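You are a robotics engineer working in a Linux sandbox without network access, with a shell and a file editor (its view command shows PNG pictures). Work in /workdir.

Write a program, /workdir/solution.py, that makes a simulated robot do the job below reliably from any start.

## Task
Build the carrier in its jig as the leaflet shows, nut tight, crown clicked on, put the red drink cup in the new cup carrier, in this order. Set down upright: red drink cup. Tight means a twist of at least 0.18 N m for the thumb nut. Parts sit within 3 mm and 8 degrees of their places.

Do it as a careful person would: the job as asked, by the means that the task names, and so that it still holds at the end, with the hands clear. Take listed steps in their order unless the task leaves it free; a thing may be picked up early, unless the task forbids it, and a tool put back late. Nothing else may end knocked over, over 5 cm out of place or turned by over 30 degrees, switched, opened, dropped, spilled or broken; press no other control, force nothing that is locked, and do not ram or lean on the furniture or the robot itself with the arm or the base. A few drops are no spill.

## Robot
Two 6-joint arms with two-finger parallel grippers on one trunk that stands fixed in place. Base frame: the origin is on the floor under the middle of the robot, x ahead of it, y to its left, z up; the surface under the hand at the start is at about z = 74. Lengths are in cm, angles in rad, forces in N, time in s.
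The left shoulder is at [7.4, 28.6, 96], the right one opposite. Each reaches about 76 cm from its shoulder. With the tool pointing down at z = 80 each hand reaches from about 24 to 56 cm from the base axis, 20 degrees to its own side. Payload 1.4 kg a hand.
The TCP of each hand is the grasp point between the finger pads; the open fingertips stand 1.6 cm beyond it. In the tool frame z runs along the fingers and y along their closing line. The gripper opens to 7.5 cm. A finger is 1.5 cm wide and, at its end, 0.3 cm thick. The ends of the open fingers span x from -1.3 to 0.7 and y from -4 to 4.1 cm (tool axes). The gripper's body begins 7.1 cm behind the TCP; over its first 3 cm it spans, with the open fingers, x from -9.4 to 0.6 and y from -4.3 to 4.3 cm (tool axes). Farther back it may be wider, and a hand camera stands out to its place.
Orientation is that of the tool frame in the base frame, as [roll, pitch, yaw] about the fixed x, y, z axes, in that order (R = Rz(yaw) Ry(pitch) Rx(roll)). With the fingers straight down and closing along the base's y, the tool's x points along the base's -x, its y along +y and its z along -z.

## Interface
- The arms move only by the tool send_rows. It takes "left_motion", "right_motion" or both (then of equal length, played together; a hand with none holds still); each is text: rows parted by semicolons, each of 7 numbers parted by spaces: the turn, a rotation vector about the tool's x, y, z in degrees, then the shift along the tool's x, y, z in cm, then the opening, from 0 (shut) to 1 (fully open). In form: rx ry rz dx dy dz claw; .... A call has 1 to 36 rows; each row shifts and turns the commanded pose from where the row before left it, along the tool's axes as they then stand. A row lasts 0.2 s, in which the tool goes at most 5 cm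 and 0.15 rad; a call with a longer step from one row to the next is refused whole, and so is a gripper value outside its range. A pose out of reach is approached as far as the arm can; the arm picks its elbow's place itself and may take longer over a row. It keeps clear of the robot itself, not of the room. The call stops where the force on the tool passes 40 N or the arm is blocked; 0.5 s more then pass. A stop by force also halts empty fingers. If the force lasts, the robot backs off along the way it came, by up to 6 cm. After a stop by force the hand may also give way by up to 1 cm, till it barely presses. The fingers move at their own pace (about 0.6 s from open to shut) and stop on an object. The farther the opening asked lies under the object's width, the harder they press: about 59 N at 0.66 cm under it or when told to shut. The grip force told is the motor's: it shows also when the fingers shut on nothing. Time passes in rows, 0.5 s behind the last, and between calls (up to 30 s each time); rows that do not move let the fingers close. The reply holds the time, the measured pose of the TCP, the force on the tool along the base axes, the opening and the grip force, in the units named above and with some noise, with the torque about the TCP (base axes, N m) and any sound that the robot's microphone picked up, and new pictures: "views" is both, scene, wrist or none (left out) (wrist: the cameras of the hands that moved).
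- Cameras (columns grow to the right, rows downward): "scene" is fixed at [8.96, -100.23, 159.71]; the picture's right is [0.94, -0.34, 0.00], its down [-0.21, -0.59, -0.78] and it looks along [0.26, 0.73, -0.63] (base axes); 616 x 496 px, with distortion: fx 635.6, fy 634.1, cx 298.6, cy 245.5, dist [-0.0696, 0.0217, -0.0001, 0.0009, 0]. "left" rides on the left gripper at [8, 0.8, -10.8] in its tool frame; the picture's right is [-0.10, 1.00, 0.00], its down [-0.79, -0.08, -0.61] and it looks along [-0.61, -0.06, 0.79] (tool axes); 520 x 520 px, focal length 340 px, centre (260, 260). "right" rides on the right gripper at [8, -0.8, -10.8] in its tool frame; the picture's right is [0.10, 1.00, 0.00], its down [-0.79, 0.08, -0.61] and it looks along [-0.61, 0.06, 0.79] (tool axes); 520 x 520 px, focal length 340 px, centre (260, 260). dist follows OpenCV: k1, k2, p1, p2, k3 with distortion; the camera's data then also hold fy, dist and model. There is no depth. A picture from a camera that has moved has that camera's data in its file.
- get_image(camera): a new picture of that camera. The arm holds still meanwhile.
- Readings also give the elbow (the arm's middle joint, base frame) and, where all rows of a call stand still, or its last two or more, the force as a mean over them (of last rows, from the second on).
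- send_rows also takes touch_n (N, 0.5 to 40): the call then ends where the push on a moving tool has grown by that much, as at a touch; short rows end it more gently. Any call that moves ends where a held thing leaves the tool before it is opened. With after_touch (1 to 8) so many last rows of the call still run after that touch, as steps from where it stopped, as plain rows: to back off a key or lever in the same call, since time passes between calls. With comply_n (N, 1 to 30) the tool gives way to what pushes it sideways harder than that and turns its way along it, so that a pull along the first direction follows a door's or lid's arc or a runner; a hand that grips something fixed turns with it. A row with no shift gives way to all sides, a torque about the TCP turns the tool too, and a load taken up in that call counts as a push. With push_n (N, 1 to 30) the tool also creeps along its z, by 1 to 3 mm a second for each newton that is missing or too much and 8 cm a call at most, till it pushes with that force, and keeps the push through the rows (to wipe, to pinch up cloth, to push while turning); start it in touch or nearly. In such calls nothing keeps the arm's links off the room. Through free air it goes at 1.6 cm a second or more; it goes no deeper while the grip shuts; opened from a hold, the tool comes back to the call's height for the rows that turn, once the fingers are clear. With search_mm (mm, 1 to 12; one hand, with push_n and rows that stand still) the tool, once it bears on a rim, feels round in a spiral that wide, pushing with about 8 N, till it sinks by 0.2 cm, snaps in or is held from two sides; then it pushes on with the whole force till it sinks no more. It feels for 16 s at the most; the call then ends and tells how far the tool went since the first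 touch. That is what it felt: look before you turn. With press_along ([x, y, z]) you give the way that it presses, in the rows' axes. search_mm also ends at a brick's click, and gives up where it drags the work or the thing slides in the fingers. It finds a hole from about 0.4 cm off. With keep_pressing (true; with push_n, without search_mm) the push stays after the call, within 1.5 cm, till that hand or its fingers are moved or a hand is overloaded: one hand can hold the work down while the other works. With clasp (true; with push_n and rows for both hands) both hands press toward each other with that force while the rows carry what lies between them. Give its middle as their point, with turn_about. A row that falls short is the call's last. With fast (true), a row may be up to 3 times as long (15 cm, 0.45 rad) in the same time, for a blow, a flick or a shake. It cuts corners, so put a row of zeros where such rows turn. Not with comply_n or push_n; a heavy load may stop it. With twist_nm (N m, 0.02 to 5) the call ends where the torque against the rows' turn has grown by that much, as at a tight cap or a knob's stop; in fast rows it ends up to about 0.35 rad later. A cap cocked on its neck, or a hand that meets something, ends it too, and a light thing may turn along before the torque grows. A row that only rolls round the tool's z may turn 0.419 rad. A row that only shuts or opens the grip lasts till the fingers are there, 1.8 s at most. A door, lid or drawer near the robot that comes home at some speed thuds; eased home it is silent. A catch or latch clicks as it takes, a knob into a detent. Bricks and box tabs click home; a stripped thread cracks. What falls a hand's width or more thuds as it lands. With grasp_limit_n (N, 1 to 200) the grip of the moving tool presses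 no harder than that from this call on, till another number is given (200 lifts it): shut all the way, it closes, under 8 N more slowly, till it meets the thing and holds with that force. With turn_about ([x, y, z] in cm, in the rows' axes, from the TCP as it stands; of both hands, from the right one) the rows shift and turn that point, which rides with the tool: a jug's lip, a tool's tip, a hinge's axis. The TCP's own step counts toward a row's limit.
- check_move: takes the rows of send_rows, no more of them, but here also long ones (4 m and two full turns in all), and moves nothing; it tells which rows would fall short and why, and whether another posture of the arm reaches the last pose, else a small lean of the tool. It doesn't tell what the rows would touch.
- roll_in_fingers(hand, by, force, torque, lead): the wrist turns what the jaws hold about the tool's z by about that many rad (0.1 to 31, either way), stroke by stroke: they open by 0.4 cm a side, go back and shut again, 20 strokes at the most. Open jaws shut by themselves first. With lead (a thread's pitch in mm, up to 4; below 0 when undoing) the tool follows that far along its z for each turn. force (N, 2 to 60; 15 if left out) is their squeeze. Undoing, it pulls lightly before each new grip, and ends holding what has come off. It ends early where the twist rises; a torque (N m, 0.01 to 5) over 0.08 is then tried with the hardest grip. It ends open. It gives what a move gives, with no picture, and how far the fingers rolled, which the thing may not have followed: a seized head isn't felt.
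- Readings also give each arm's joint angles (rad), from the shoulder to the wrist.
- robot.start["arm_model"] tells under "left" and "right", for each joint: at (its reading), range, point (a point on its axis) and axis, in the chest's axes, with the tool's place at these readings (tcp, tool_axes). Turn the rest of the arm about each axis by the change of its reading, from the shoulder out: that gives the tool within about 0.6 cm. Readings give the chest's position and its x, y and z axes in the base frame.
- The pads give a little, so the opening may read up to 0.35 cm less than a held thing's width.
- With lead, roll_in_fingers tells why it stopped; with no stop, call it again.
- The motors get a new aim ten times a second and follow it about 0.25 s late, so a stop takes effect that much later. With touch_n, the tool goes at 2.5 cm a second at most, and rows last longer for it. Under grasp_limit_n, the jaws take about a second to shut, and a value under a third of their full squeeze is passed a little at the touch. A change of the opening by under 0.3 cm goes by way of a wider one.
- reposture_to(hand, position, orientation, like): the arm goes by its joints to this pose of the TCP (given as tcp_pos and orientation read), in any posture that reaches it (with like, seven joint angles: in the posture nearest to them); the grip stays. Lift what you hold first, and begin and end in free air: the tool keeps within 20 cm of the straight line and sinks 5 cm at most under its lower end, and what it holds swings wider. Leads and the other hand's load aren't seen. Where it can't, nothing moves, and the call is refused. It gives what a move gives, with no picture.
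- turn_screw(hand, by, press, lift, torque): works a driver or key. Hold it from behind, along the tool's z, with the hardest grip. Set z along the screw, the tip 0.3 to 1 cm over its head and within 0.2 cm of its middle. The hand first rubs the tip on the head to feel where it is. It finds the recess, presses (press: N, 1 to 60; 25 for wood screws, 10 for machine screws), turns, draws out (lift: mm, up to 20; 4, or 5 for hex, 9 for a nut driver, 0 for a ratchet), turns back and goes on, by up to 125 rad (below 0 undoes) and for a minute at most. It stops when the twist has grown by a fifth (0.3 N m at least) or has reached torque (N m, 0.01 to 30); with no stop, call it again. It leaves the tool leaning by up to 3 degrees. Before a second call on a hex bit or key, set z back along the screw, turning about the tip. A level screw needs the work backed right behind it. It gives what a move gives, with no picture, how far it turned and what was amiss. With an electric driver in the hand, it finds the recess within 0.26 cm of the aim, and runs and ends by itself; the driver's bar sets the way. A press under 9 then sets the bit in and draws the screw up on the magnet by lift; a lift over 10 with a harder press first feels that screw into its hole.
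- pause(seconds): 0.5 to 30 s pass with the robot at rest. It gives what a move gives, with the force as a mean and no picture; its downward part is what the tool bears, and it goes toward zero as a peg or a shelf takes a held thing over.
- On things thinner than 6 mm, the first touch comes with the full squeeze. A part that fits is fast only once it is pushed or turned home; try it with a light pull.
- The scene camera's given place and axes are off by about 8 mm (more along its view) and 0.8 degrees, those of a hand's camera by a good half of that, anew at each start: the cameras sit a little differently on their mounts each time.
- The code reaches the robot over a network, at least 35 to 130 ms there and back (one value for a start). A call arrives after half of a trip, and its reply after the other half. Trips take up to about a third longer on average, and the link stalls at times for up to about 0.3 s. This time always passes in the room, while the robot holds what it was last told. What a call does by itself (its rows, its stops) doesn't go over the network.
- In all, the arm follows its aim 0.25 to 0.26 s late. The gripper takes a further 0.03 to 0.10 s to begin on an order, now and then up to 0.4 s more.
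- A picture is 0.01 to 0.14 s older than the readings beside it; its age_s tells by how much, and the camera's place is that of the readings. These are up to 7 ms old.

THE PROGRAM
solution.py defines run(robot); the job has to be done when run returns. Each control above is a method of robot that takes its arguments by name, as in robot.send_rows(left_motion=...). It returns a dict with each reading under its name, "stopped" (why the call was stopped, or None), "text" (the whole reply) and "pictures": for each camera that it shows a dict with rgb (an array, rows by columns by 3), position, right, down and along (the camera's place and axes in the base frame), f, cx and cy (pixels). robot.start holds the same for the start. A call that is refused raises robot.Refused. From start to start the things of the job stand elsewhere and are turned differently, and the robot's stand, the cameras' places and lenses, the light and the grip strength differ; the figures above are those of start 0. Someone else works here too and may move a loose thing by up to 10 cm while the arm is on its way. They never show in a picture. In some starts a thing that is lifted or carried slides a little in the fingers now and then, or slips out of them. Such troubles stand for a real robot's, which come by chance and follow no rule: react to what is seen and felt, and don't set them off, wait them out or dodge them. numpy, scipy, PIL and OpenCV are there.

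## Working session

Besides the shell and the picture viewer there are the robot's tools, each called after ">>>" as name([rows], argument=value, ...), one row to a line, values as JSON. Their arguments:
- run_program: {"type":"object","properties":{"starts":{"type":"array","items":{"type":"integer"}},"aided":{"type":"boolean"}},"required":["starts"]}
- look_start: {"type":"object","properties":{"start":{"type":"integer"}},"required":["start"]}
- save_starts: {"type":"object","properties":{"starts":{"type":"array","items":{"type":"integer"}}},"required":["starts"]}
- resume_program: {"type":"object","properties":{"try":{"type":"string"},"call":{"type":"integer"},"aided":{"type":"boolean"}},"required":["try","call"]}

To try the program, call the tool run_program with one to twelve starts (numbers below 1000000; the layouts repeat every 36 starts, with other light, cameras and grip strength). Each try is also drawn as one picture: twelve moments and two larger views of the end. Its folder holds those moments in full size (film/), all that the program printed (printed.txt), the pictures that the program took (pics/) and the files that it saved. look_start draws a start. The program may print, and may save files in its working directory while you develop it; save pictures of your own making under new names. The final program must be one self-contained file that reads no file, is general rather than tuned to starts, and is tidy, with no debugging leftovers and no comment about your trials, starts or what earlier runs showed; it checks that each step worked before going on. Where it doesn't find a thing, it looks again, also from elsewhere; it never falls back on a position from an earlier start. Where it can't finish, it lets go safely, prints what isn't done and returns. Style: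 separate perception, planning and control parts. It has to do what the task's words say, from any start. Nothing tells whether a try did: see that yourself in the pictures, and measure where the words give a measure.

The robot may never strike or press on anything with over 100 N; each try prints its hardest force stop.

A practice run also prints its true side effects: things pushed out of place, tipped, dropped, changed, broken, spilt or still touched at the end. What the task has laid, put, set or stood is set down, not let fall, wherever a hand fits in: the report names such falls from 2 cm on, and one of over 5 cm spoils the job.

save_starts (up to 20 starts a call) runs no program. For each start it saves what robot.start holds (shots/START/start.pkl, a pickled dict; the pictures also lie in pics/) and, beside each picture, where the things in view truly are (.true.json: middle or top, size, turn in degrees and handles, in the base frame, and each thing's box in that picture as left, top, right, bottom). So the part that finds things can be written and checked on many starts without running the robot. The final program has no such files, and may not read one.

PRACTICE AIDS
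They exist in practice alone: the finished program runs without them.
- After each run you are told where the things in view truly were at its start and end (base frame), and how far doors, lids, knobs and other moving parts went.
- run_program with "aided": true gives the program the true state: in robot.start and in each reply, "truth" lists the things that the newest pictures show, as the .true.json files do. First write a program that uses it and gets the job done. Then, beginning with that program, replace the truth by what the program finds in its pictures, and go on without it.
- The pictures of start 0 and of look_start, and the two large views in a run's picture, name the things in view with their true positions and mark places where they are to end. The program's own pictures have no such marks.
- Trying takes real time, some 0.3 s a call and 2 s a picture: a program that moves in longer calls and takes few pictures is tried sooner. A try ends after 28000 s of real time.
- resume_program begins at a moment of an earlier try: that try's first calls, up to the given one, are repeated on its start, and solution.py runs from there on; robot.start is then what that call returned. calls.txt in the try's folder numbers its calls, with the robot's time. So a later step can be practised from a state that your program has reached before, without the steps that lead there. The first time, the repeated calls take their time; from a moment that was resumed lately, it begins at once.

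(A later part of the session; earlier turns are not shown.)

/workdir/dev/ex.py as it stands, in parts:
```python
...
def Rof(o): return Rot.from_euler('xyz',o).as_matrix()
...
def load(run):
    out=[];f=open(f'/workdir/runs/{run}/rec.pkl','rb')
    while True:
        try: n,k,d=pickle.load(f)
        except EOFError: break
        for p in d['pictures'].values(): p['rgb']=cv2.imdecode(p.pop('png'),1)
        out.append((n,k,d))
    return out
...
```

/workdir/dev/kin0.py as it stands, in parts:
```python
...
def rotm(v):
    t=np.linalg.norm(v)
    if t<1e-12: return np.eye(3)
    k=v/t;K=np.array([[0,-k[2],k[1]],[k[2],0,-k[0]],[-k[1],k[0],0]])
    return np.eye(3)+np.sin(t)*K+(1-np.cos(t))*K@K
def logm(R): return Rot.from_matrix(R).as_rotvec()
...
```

View /workdir/dev/m1.png

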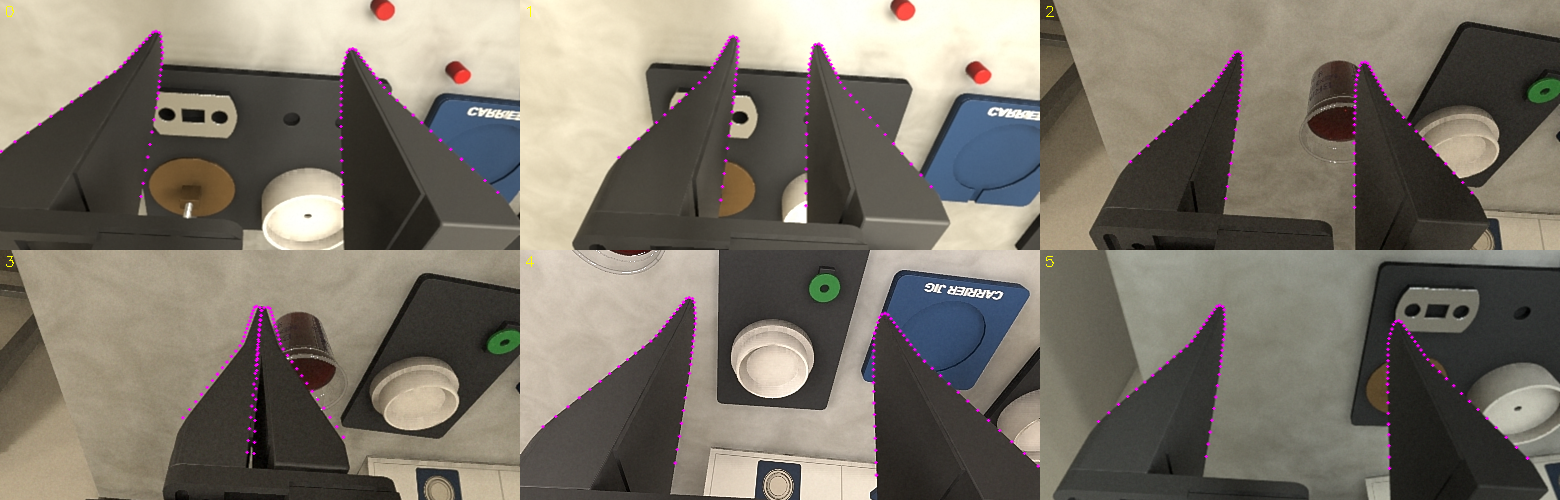

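```bash
cd /workdir; cat > dev/cal3.py <<'E'
from fit0 import *
D=load('005_start0');C,p=pickle.load(open('/workdir/dev/shape0.pkl','rb'))
Rm=Rot.from_matrix(np.array([[.0975,.9952,0],[-.7869,.0772,-.6122],[-.6093,.0596,.7907]]).T).as_matrix();pm=np.array([7.97,-.78,-10.77])
F=np.diag([1,-1,1.]);G=np.diag([-1,1,1.])
mo={'left':(F@Rm@G,F@(pm+[-.72,.25,.52])),'right':(Rm,pm+[.64,.09,-.38])}
for h in('left','right'):
    K=Kin(D[0][2],h);print(h)
    for i,R,pc in C:
        d=D[i][2]
        if h not in d['pictures'] or i in(22,24,17,20): continue
        Rt=R@mo[h][0].T;pt=pc-Rt@mo[h][1];q=np.array(d[h+'_joint angles'])[J]
        qt,e=K.ik(pt,Rt,q);qp=np.array(D[i-1][2][h+'_joint angles'])[J]
        print(i,'q',q,'dq',np.degrees(qt-q),'dir',np.sign(q-qp).astype(int),'dp',pt-d[h+'_tcp_pos'],'dR',np.degrees(logm(Rt@Rof(d[h+'_orientation']).T)))
E
python3 dev/cal3.py
```

```text
left
7 q [0.68 0.9  0.79 1.42 1.56 0.68] dq [-1.39  4.87 -8.18  6.7   0.09 -3.01] dir [ 1  1 -1  1 -1  1] dp [ 0.45  1.34 -0.11] dR [ 2.27  2.71 -1.6 ]
8 q [0.71 1.06 0.69 1.38 1.56 0.21] dq [ -1.43   5.76 -10.5    8.83   0.24  -2.84] dir [ 1  1 -1 -1  0 -1] dp [0.39 1.59 0.07] dR [ 2.66  2.94 -1.38]
9 q [ 0.77  1.08  0.76  1.34  1.56 -0.25] dq [-1.6   5.49 -9.3   8.2   0.3  -2.92] dir [ 1  1  1 -1  0 -1] dp [ 0.56  1.6  -0.11] dR [ 2.95  3.12 -1.36]
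10 q [0.76 0.68 1.47 0.79 1.62 0.2 ] dq [-1.19  2.69 -3.75  5.3  -0.03 -3.39] dir [-1 -1  1 -1  1  1] dp [ 0.21  1.36 -0.39] dR [ 3.51  2.79 -2.18]
11 q [0.81 0.34 2.01 0.34 1.7  0.24] dq [-2.05  2.03 -1.82  3.82 -0.68 -3.79] dir [ 1 -1  1 -1  1  1] dp [ 0.36  1.7  -0.86] dR [ 3.85  2.49 -1.72]
12 q [0.87 0.47 1.71 0.64 1.89 0.81] dq [-1.94  1.93 -2.23  3.67 -0.32 -3.84] dir [ 1  1 -1  1  1  1] dp [ 0.55  1.62 -0.53] dR [ 3.92  2.43 -1.71]
13 q [ 0.66  0.42  1.85  0.5   1.36 -0.5 ] dq [-1.58  2.44 -3.04  5.04 -0.15 -3.61] dir [-1 -1  1 -1 -1 -1] dp [ 0.36  1.41 -0.62] dR [ 3.12  2.4  -1.7 ]
14 q [ 0.83  0.83  1.07  1.21  1.55 -0.9 ] dq [-1.79  3.64 -5.96  6.04  0.3  -3.15] dir [ 1  1 -1  1  1 -1] dp [ 0.9   1.35 -0.12] dR [ 2.96  2.38 -1.41]
15 q [0.64 0.98 0.95 1.25 1.56 0.97] dq [-1.1   3.99 -6.56  6.36 -0.03 -3.16] dir [-1  1 -1  1  1  1] dp [ 0.1   1.17 -0.11] dR [ 2.05  3.22 -2.1 ]
16 q [0.76 0.54 1.32 1.15 1.59 0.26] dq [-1.5   2.68 -3.41  4.79  0.07 -3.06] dir [ 1 -1  1 -1  1 -1] dp [ 0.37  1.44 -0.21] dR [ 3.04  2.78 -1.48]
18 q [ 0.3   0.79  1.29  0.96  1.5  -0.53] dq [-0.72  3.77 -6.09  6.52  0.77 -1.95] dir [ 1 -1  1 -1 -1 -1] dp [-0.04  0.96 -0.17] dR [ 2.08  3.75 -1.16]
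19 q [ 0.16  0.56  1.71  0.65  1.14 -0.98] dq [-0.56  3.25 -5.    6.33  0.13 -2.33] dir [-1 -1  1 -1 -1 -1] dp [-0.07  0.56 -0.38] dR [ 1.17  3.48 -1.49]
21 q [0.36 0.64 1.5  0.83 1.97 1.19] dq [-0.94  2.84 -4.61  5.01 -0.28 -2.57] dir [ 1  1 -1  1  1  1] dp [-0.09  0.78 -0.21] dR [ 1.64  4.02 -1.59]
23 q [-0.    0.72  1.4   0.96  1.46 -0.84] dq [-0.17  3.14 -5.11  5.73  0.35 -1.43] dir [ 1 -1  1 -1 -1 -1] dp [-0.28  0.3  -0.08] dR [ 0.43  3.71 -1.23]
25 q [-0.04  0.39  2.06  0.12  1.53 -0.04] dq [-0.28  2.48 -3.08  4.56 -0.42 -1.96] dir [ 1 -1  1 -1  1  1] dp [-0.34  0.18 -0.81] dR [ 0.43  3.8  -1.62]
26 q [0.03 0.51 1.69 0.64 1.9  0.86] dq [-0.21  2.96 -4.55  5.43 -0.33 -1.73] dir [ 1  1 -1  1  1  1] dp [-0.3   0.17 -0.3 ] dR [ 0.27  4.4  -1.49]
27 q [-0.03  0.51  1.78  0.84  1.59 -0.01] dq [ 0.05  2.76 -4.06  4.8  -0.35 -1.65] dir [-1 -1  1  1 -1 -1] dp [-0.06 -0.    0.18] dR [-0.48  3.49 -1.67]
28 q [-0.    0.31  2.09  0.67  1.46 -0.83] dq [-0.64  3.09 -4.01  5.14 -0.34 -1.97] dir [ 1 -1  1 -1 -1 -1] dp [-0.14  0.29 -0.03] dR [-0.21  3.99 -1.42]
29 q [-0.27  0.24  2.2   0.65  1.07 -1.45] dq [ 0.63  2.44 -2.93  3.56 -0.24 -1.01] dir [-1 -1  1 -1 -1 -1] dp [ 0.01 -0.37 -0.16] dR [-0.86  2.6  -1.54]
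30 q [0.05 0.14 2.31 0.4  1.9  0.87] dq [-0.26  2.53 -2.85  3.91 -0.44 -1.88] dir [ 1 -1  1 -1  1  1] dp [-0.36  0.09 -0.27] dR [ 0.16  4.07 -1.62]
right
37 q [0.69 0.9  0.8  1.42 1.55 0.67] dq [ 0.79 -2.13  3.38 -2.82  0.52 -2.56] dir [ 1  1 -1  1 -1  1] dp [-0.24  0.15  0.05] dR [ 0.38 -1.61  3.3 ]
38 q [0.72 1.05 0.74 1.36 1.55 0.22] dq [ 0.64 -2.36  4.28 -3.49  0.71 -2.32] dir [ 1  1 -1 -1  1 -1] dp [-0.06  0.1  -0.02] dR [ 0.47 -1.63  2.99]
39 q [ 0.78  1.04  0.77  1.33  1.55 -0.25] dq [ 0.61 -1.85  3.36 -3.2   0.47 -2.38] dir [ 1 -1  1 -1  1 -1] dp [ 0.1   0.29 -0.09] dR [ 0.8  -1.49  3.01]
40 q [0.8  0.34 2.01 0.33 1.68 0.23] dq [ 1.16 -1.47  1.61 -1.28  1.23 -2.51] dir [ 1 -1  1 -1  1  1] dp [-0.37 -0.03  0.3 ] dR [-0.9  -2.17  2.85]
41 q [0.87 0.47 1.71 0.64 1.88 0.8 ] dq [ 1.29 -1.11  1.55 -1.18  1.06 -2.06] dir [ 1  1 -1  1  1  1] dp [-0.57  0.11  0.21] dR [-0.95 -1.44  2.77]
42 q [ 0.66  0.42  1.85  0.5   1.36 -0.5 ] dq [ 0.72 -1.44  1.68 -2.03  0.59 -2.72] dir [-1 -1  1 -1 -1 -1] dp [0.06 0.19 0.33] dR [ 0.13 -2.75  3.02]
43 q [0.65 0.91 1.   1.2  1.56 0.96] dq [ 0.94 -1.75  2.72 -2.26  0.52 -2.59] dir [-1  1 -1  1  1  1] dp [-0.52  0.25  0.06] dR [ 0.23 -1.4   3.67]
44 q [0.38 0.68 1.52 0.98 1.56 0.4 ] dq [ 0.79 -1.78  2.44 -2.17  0.81 -2.25] dir [-1 -1  1 -1  1 -1] dp [-0.26 -0.02  0.08] dR [-0.17 -1.64  3.03]
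45 q [ 0.46  0.48  1.82  0.71  1.52 -0.38] dq [ 0.45 -1.71  2.02 -2.15  0.78 -2.56] dir [ 1 -1  1 -1 -1 -1] dp [ 0.16 -0.09  0.23] dR [-0.17 -2.24  2.91]
46 q [0.2  0.9  1.   1.21 1.55 0.18] dq [ 1.04 -2.49  3.64 -2.98  1.26 -2.43] dir [-1  1 -1  1  1  1] dp [-0.13  0.16  0.19] dR [-0.92 -2.08  3.39]
47 q [ 0.25  0.71  1.43  0.9   1.49 -0.59] dq [ 0.03 -1.94  2.73 -2.68  0.43 -2.87] dir [ 1 -1  1 -1 -1 -1] dp [ 0.2  -0.22  0.21] dR [-0.21 -2.25  2.83]
49 q [-0.14  0.52  1.4   1.21  1.59 -0.12] dq [-0.03 -2.08  1.95 -2.04  0.43 -3.29] dir [-1  1 -1  1 -1 -1] dp [ 0.06 -0.39  0.42] dR [-0.84 -1.91  3.34]
50 q [-0.03  0.    2.24  0.46  1.78  0.43] dq [ 0.29 -1.73  2.11 -2.32  0.54 -3.03] dir [ 1 -1  1 -1  1  1] dp [-0.16 -0.18  0.08] dR [-1.7  -1.2   2.77]
```

```bash
cd /workdir; cat > dev/cal4.py <<'E'
from fit0 import *
D=load('005_start0');C,p=pickle.load(open('/workdir/dev/shape0.pkl','rb'))
Rm=Rot.from_matrix(np.array([[.0975,.9952,0],[-.7869,.0772,-.6122],[-.6093,.0596,.7907]]).T).as_matrix();pm=np.array([7.97,-.78,-10.77])
F=np.diag([1,-1,1.]);G=np.diag([-1,1,1.])
mo={'left':(F@Rm@G,F@(pm+[-.72,.25,.52])),'right':(Rm,pm+[.64,.09,-.38])}
for h in('left','right'):
  K=Kin(D[0][2],h);print(h)
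  S=[c for c in C if h in D[c[0]][2]['pictures'] and c[0] not in(22,24,17,20)]
  for use in ([],[0],[0,1],[0,2],[0,3],[0,4],[0,1,2,3]):
    def pred(x,i):
        d=D[i][2];q=np.array(d[h+'_joint angles'])[J];qp=np.array(D[i-1][2][h+'_joint angles'])[J]
        _,_,A,P=K.fk(q,True)
        cog=[(P[1]+P[2])/2,(P[2]+P[3])/2,P[5]];m=[1.5,1,1.2]
        tau=np.array([sum(mm*9.8*np.cross(c-P[j],[0,0,-1])@A[j]/100 for k,(c,mm) in enumerate(zip(cog,m)) if j<=k+1 or k==2) for j in range(6)])
        u=[k in use for k in range(5)]
        p,R=K.fk(q+x[:6]+u[1]*x[15:21]*tau+u[2]*x[21:27]*np.sign(q-qp)+u[3]*x[27:33]*(q-[.3,.6,1.5,.9,1.57,0]))
        Rb=rotm(x[33:36]*u[4]);p=Rb@(p-P[0])+P[0]+x[12:15]*u[0];R=Rb@R
        return R@rotm(x[6:9])@mo[h][0],p+R@(mo[h][1]+x[9:12])
    def res(x):
        r=[]
        for i,R,p in S:
            Rc,pc=pred(x,i);o=p+R@[0,-7,18];r+=[*(logm(R@Rc.T)/.004),*((o-(pc+Rc@[0,-7,18]))/.1)]
        return np.r_[r,x[:6]/.06,x[6:9]/.005,x[9:12]/.1,x[12:15]/2,x[15:21]/.005,x[21:27]/.005,x[27:33]/.02,x[33:]/.02]
    r=least_squares(res,np.zeros(36),loss='soft_l1');x=r.x;e=res(x)[:6*len(S)].reshape(-1,6)
    print(use,'rms rot',np.degrees(.004*e[:,:3].std(0)),'pos',.1*e[:,3:].std(0))
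    print('    off',np.degrees(x[:6]),'mount',np.degrees(x[6:9]),x[9:12],'base',x[12:15],*[np.degrees(x[15+6*(k-1):21+6*(k-1)]) for k in use if k])
E
python3 dev/cal4.py
```

```text
left
[] rms rot [0.38 0.25 0.27] pos [0.25 0.53 0.18]
    off [-1.01  2.2  -3.11  4.52  0.11 -2.63] mount [ 0.26  0.3  -0.03] [-0.15  0.02 -0.01] base [0. 0. 0.]
[0] rms rot [0.3  0.22 0.26] pos [0.12 0.14 0.12]
    off [ 0.12  0.19  1.34  2.33  0.05 -1.51] mount [ 0.03  0.16 -0.01] [0.12 0.02 0.04] base [1.74 0.18 0.51]
[0, 1] rms rot [0.3  0.2  0.26] pos [0.1  0.13 0.11]
    off [-0.04 -1.    0.85  2.75  0.08 -1.64] mount [0.07 0.19 0.02] [ 0.13 -0.    0.06] base [1.75 0.05 0.18] [ 0.    0.08  0.11  0.43 -0.09  0.  ]
[0, 2] rms rot [0.28 0.2  0.11] pos [0.08 0.1  0.13]
    off [ 0.13  0.07  1.01  2.74 -0.02 -1.64] mount [-0.09  0.13 -0.04] [ 0.15  0.04 -0.  ] base [1.73 0.11 0.25] [-0.16  0.08  0.02 -0.23 -0.04 -0.17]
[0, 3] rms rot [0.3  0.2  0.24] pos [0.1  0.12 0.11]
    off [-0.04 -0.56  1.2   3.01  0.08 -1.63] mount [0.07 0.32 0.02] [ 0.16 -0.    0.02] base [ 1.77  0.04 -0.02] [-0.07  0.38 -0.39 -0.72  0.46 -0.13]
[0, 4] rms rot [0.25 0.19 0.24] pos [0.12 0.11 0.09]
    off [-0.18  0.77  0.76  2.88 -0.28 -1.79] mount [ 0.16  0.27 -0.01] [0.1  0.02 0.01] base [1.58 0.05 0.18] [ 0.12 -0.82  0.02]
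[0, 1, 2, 3] rms rot [0.29 0.18 0.11] pos [0.05 0.09 0.1 ]
    off [-0.03 -0.99  0.74  3.31 -0.01 -1.78] mount [-0.07  0.14 -0.03] [ 0.13  0.03 -0.  ] base [ 1.8  -0.05 -0.2 ] [-0.    0.03  0.1   0.03 -0.   -0.  ] [-0.16  0.02  0.05 -0.19 -0.07 -0.18] [ 0.02  0.28 -0.4  -0.56 -0.03  0.01]
right
[] rms rot [0.26 0.19 0.21] pos [0.08 0.15 0.15]
    off [ 0.79 -0.99  1.37 -1.86  0.34 -2.62] mount [ 0.39 -0.16  0.11] [ 0.25 -0.1  -0.09] base [0. 0. 0.]
[0] rms rot [0.25 0.18 0.21] pos [0.06 0.1  0.13]
    off [ 0.65 -0.12  1.08 -2.6   0.26 -2.72] mount [ 0.43 -0.05  0.08] [ 0.18 -0.06 -0.03] base [-0.37 -0.18  0.54]
[0, 1] rms rot [0.23 0.19 0.21] pos [0.06 0.09 0.13]
    off [ 0.62 -0.08  0.73 -2.54  0.25 -2.74] mount [ 0.44 -0.06  0.07] [ 0.19 -0.06 -0.01] base [-0.39 -0.17  0.55] [-0.    0.    0.06  0.17 -0.01  0.  ]
[0, 2] rms rot [0.24 0.18 0.11] pos [0.06 0.08 0.13]
    off [ 0.62  0.07  1.03 -2.73  0.27 -2.72] mount [ 0.44 -0.05  0.06] [ 0.19 -0.05 -0.06] base [-0.41 -0.19  0.63] [-0.08 -0.08 -0.06  0.01 -0.02 -0.15]
[0, 3] rms rot [0.19 0.16 0.2 ] pos [0.07 0.09 0.11]
    off [ 0.55 -0.67  0.21 -1.22  0.19 -2.71] mount [ 0.53 -0.02  0.05] [ 0.22 -0.04  0.  ] base [-0.33 -0.13 -0.09] [ 0.11  0.71  0.1  -0.65  0.17 -0.23]
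[0, 4] rms rot [0.23 0.09 0.19] pos [0.06 0.1  0.12]
    off [ 0.35 -0.19  1.05 -2.6  -0.22 -2.87] mount [ 0.4  -0.04  0.09] [ 0.14 -0.07 -0.01] base [-0.48 -0.11  0.57] [-0.49 -0.18  0.04]
[0, 1, 2, 3] rms rot [0.2  0.14 0.11] pos [0.06 0.08 0.12]
    off [ 0.55 -0.89  0.52 -1.26  0.22 -2.74] mount [ 0.49 -0.08  0.02] [ 0.19 -0.03 -0.02] base [-0.31 -0.14 -0.09] [-0.    0.02 -0.04 -0.08  0.01 -0.  ] [-0.1  -0.06 -0.05  0.02  0.01 -0.18] [ 0.25  0.57  0.06 -0.71 -0.29  0.11]
```

```bash
cd /workdir; ls -la . dev src runs; cat dev/kin0.py; cat dev/ex.py; cat solution.py
```

```text
.:
total 36
drwxr-xr-x  8 agent agent 4096 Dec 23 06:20 .
drwxr-xr-x 22 root  root  4096 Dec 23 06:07 ..
drwxr-xr-x  3 agent agent 4096 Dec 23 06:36 dev
drwxr-xr-x  2 agent agent 4096 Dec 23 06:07 pics
drwxr-xr-x  5 agent agent 4096 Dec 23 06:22 runs
drwxr-xr-x 38 agent agent 4096 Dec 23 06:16 shots
-rw-r--r--  1 agent agent 1411 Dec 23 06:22 solution.py
drwxr-xr-x  2 agent agent 4096 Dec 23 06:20 src
drwxr-xr-x  3 agent agent 4096 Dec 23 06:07 start0

dev:
total 4524
drwxr-xr-x 3 agent agent    4096 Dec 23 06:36 .
drwxr-xr-x 8 agent agent    4096 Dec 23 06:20 ..
drwxr-xr-x 2 agent agent    4096 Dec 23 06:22 __pycache__
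-rw-r--r-- 1 agent agent    3597 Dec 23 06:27 cal1.pkl
-rw-r--r-- 1 agent agent    1262 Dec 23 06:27 cal1.py
-rw-r--r-- 1 agent agent     389 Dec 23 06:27 cal2.pkl
-rw-r--r-- 1 agent agent     903 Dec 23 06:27 cal2.py
-rw-r--r-- 1 agent agent     811 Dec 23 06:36 cal3.py
-rw-r--r-- 1 agent agent    1767 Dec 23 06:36 cal4.py
-rw-r--r-- 1 agent agent    2749 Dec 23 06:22 ex.py
-rw-r--r-- 1 agent agent    3118 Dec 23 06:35 fing.py
-rw-r--r-- 1 agent agent    3092 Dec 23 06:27 fit0.py
-rw-r--r-- 1 agent agent    2720 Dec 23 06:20 kin0.py
-rw-r--r-- 1 agent agent 1101337 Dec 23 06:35 m1.png
-rw-r--r-- 1 agent agent 3442629 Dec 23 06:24 m2.png
-rw-r--r-- 1 agent agent     763 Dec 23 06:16 mont.py
-rw-r--r-- 1 agent agent    7239 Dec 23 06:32 shape0.pkl
-rw-r--r-- 1 agent agent    4537 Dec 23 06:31 shape0.py
-rw-r--r-- 1 agent agent    1936 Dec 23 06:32 shape1.py
-rw-r--r-- 1 agent agent    1205 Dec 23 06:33 shape2.py
-rw-r--r-- 1 agent agent     789 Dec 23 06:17 tab.py

runs:
total 20
drwxr-xr-x 5 agent agent 4096 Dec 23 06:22 .
drwxr-xr-x 8 agent agent 4096 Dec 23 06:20 ..
drwxr-xr-x 3 agent agent 4096 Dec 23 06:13 002_start1
drwxr-xr-x 4 agent agent 4096 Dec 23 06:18 004_start6
drwxr-xr-x 4 agent agent 4096 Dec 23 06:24 005_start0

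src:
total 8
drwxr-xr-x 2 agent agent 4096 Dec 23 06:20 .
drwxr-xr-x 8 agent agent 4096 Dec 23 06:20 ..
import numpy as np,pickle,json
from scipy.spatial.transform import Rotation as Rot
def rotm(v):
    t=np.linalg.norm(v)
    if t<1e-12: return np.eye(3)
    k=v/t;K=np.array([[0,-k[2],k[1]],[k[2],0,-k[0]],[-k[1],k[0],0]])
    return np.eye(3)+np.sin(t)*K+(1-np.cos(t))*K@K
def logm(R): return Rot.from_matrix(R).as_rotvec()
DOWN=np.diag([-1.,1,-1])
def ori(yaw=0,pitch=0): return rotm(np.array([0,0,np.radians(yaw)]))@rotm(np.array([0,-np.radians(pitch),0]))@DOWN
J=[0,1,3,4,5,6]
class Kin:
    def __init__(s,start,h):
        m=start['arm_model'][h]; c=np.array(start['chest position'])
        s.q0=np.array(m['at'])[J]; s.lim=np.array(m['range'])[J]
        s.pt=np.array(m['point'])[J]+c; s.ax=np.array(m['axis'])[J]; s.ax/=np.linalg.norm(s.ax,axis=1)[:,None]
        s.p0=np.array(m['tcp'])+c; s.R0=Rot.from_matrix(np.array(m['tool_axes']).T).as_matrix()
    def fk(s,q,full=False):
        R=np.eye(3);t=np.zeros(3);A=[];P=[]
        for i in range(6):
            A.append(R@s.ax[i]);P.append(R@s.pt[i]+t)
            r=rotm(s.ax[i]*(q[i]-s.q0[i]))
            t=t+R@(s.pt[i]-r@s.pt[i]);R=R@r
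        p=R@s.p0+t
        if full: return p,R@s.R0,np.array(A),np.array(P)
        return p,R@s.R0
    def ik(s,p,R,q=None):
        q=s.q0.copy() if q is None else q.copy()
        for it in range(60):
            pc,Rc,A,P=s.fk(q,True)
            e=np.r_[p-pc,20*logm(R@Rc.T)]
            if np.linalg.norm(e)<1e-3: break
            Jm=np.vstack([np.cross(A,pc-P).T,20*A.T])
            d=np.linalg.solve(Jm.T@Jm+0.5*np.eye(6),Jm.T@e)
            d*=min(1,0.4/np.abs(d).max())
            q=np.clip(q+d,s.lim[:,0],s.lim[:,1])
        return q,np.linalg.norm(e)
def start(s): return pickle.load(open(f'/workdir/shots/{s}/start.pkl','rb'))
def truth(s):
    th={}
    for c in ['scene','left','right']:
        for t in json.load(open(f'/workdir/shots/{s}/pics/000_{c}.true.json'))['things']:
            th.setdefault(t['name'],{})[tuple(t.get('centre',t.get('top')))]=t
    return {k:list(v.values()) for k,v in th.items()}
if __name__=='__main__':
    np.set_printoptions(precision=3,suppress=True,linewidth=150)
    for s in (0,1,5):
      for h in ('left','right'):
        k=Kin(start(s),h)
        p,R,A,P=k.fk(np.array([0,0,np.pi/2,np.pi/2,np.pi/2,0]),True)
        print(h,p,R.ravel()); print(np.c_[A,P])
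    k=Kin(start(0),'left')
    for pitch in (-20,-10,0,10,20,30,40,60,80):
        for z in (76,80,86,92,100):
            ok=[]
            q=None
            for r in range(10,80):
                q,e=k.ik(np.array([6+r,30,z]),ori(0,pitch),np.array([0,.5,1.5,1,1.57,0]))
                if e<.05 and q[2]>0.3: ok.append(r)
            print(f'{pitch}/{z}:{ok[:1]}-{ok[-1:]}',end=' ')
        print()
import numpy as np,pickle,cv2,sys
from kin0 import *
np.set_printoptions(precision=2,suppress=True,linewidth=170)
def Rof(o): return Rot.from_euler('xyz',o).as_matrix()
class Rec:
    def __init__(s,robot):
        s.r=robot;s.start=robot.start;s.f=open('rec.pkl','wb');s.save('start',{},robot.start);s.last=robot.start;s.Refused=robot.Refused
    def save(s,n,k,r):
        d=dict(r); d['pictures']={c:{**{a:b for a,b in p.items() if a!='rgb'},'png':cv2.imencode('.png',p['rgb'])[1]} for c,p in r.get('pictures',{}).items()}
        pickle.dump((n,k,d),s.f);s.f.flush()
    def __getattr__(s,n):
        def f(**k):
            r=getattr(s.r,n)(**k);s.save(n,k,r)
            if n!='check_move': s.last=r
            return r
        return f
def load(run):
    out=[];f=open(f'/workdir/runs/{run}/rec.pkl','rb')
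    while True:
        try: n,k,d=pickle.load(f)
        except EOFError: break
        for p in d['pictures'].values(): p['rgb']=cv2.imdecode(p.pop('png'),1)
        out.append((n,k,d))
    return out
class Arm:
    def __init__(s,robot,h):
        s.r=robot;s.h=h;s.p=np.array(robot.start[h+'_tcp_pos']);s.R=Rof(robot.start[h+'_orientation']);s.g=1
        s.k=Kin(robot.start,h); s.q=s.k.q0.copy()
        s.cam=np.array([8,.8 if h=='left' else -.8,-10.8])
    def ok(s,p,R):
        q,e=s.k.ik(np.array(p,float),R,s.q)
        return e<.02 and q[2]>.35 and (q>s.k.lim[:,0]+.03).all() and (q<s.k.lim[:,1]-.03).all()
    def move(s,p,R=None,views='wrist',step=3,g=None,wait=1,**k):
        p=np.array(p,float); R=s.R if R is None else R
        if g is not None: s.g=g
        rv=logm(s.R.T@R)
        n=int(max(np.linalg.norm(p-s.p)/step,np.linalg.norm(rv)/0.12))+1
        for i in range(1,n+1):
            if not s.ok(s.p+(p-s.p)*i/n,s.R@rotm(rv*i/n)): print('UNREACH',p,i,n); return None
        rows=[];Rc=s.R
        for i in range(n):
            d=Rc.T@(p-s.p)/n
            rows.append(' '.join('%.4f'%v for v in [*np.degrees(rv/n),*d,s.g]))
            Rc=Rc@rotm(rv/n)
        rows+=['0 0 0 0 0 0 %f'%s.g]*wait
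        r=s.r.send_rows(**{s.h+'_motion':';'.join(rows)},views=views,**k)
        s.p=p;s.R=R;s.q=s.k.ik(p,R,s.q)[0]
        s.rep(r)
        return r
    def rep(s,r):
        Rm=Rof(r[s.h+'_orientation'])
        print(s.h[0],'cmd',s.p,'err',np.array(r[s.h+'_tcp_pos'])-s.p,np.degrees(logm(Rm@s.R.T)),'dq',np.degrees(np.array(r[s.h+'_joint angles'])[J]-s.q),'F',r[s.h+'_force'],'w',r[s.h+'_width'],r['stopped'] or '',[k for k in r if 'out of' in k or 'sound' in k])
    def view(s,O,D,yaw,pitch,ang=18,**k):
        R=ori(yaw,pitch); a=np.radians(ang)
        d=R@np.array([-np.sin(a),0,np.cos(a)])
        p=np.array(O)-D*d-R@s.cam
        if p[2]<83: print('LOW',p); return
        return s.move(p,R,**k)
import sys; sys.path.insert(0,'/workdir/dev')
from ex import *
def run(robot):
    robot=Rec(robot)
    T={t['name']:np.array(t.get('centre',t.get('top'))) for t in robot.start['truth']}
    L=Arm(robot,'left');R=Arm(robot,'right')
    R.move([28,-42,96],ori(0,0),views='none')
    for g in (1,.7,.4,.2,0): L.move([22,28,92],ori(0,0),g=g,wait=4)
    L.g=1
    j=T['carrier jig']
    for yaw,pitch,D in [(0,0,28),(-30,0,22),(-60,0,22),(-30,15,22),(-30,30,24),(0,25,24),(-70,25,24),(-100,0,24),(20,0,22),(-30,-10,20),(-30,10,32)]:
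        L.view(j,D,yaw,pitch)
    for n in ('carrier shell','carrier sole','ballast weight'):
        for yaw,pitch,D in [(0,0,20),(-50,10,19),(-70,30,19),(0,35,17),(50,25,19)]:
            L.view(T[n],D,yaw,pitch)
    L.move([28,42,96],ori(0,0),views='none')
    for g in (1,.7,.4,.2,0): R.move([28,-42,92],ori(0,0),g=g,wait=4)
    R.g=1
    for yaw,pitch,D in [(0,0,28),(30,0,22),(60,0,22),(30,30,24),(0,25,24),(70,25,24),(-20,0,22)]:
        R.view(j,D,yaw,pitch)
    for n in ('washer','carrier crown'):
        for yaw,pitch,D in [(0,0,20),(50,10,19),(0,35,17)]:
            R.view(T[n],D,yaw,pitch)
    R.move([35,-25,95],ori(0,20),views='none')
    for yaw,pitch,D in [(0,0,26),(-30,30,24)]:
        R.view(T['red drink cup'],D,yaw,pitch)
    R.move([30,-30,95],ori(0,20),views='none')
    for yaw,pitch,D in [(0,0,21),(40,20,18)]:
        R.view(T['thumb nut'],D,yaw,pitch)
```

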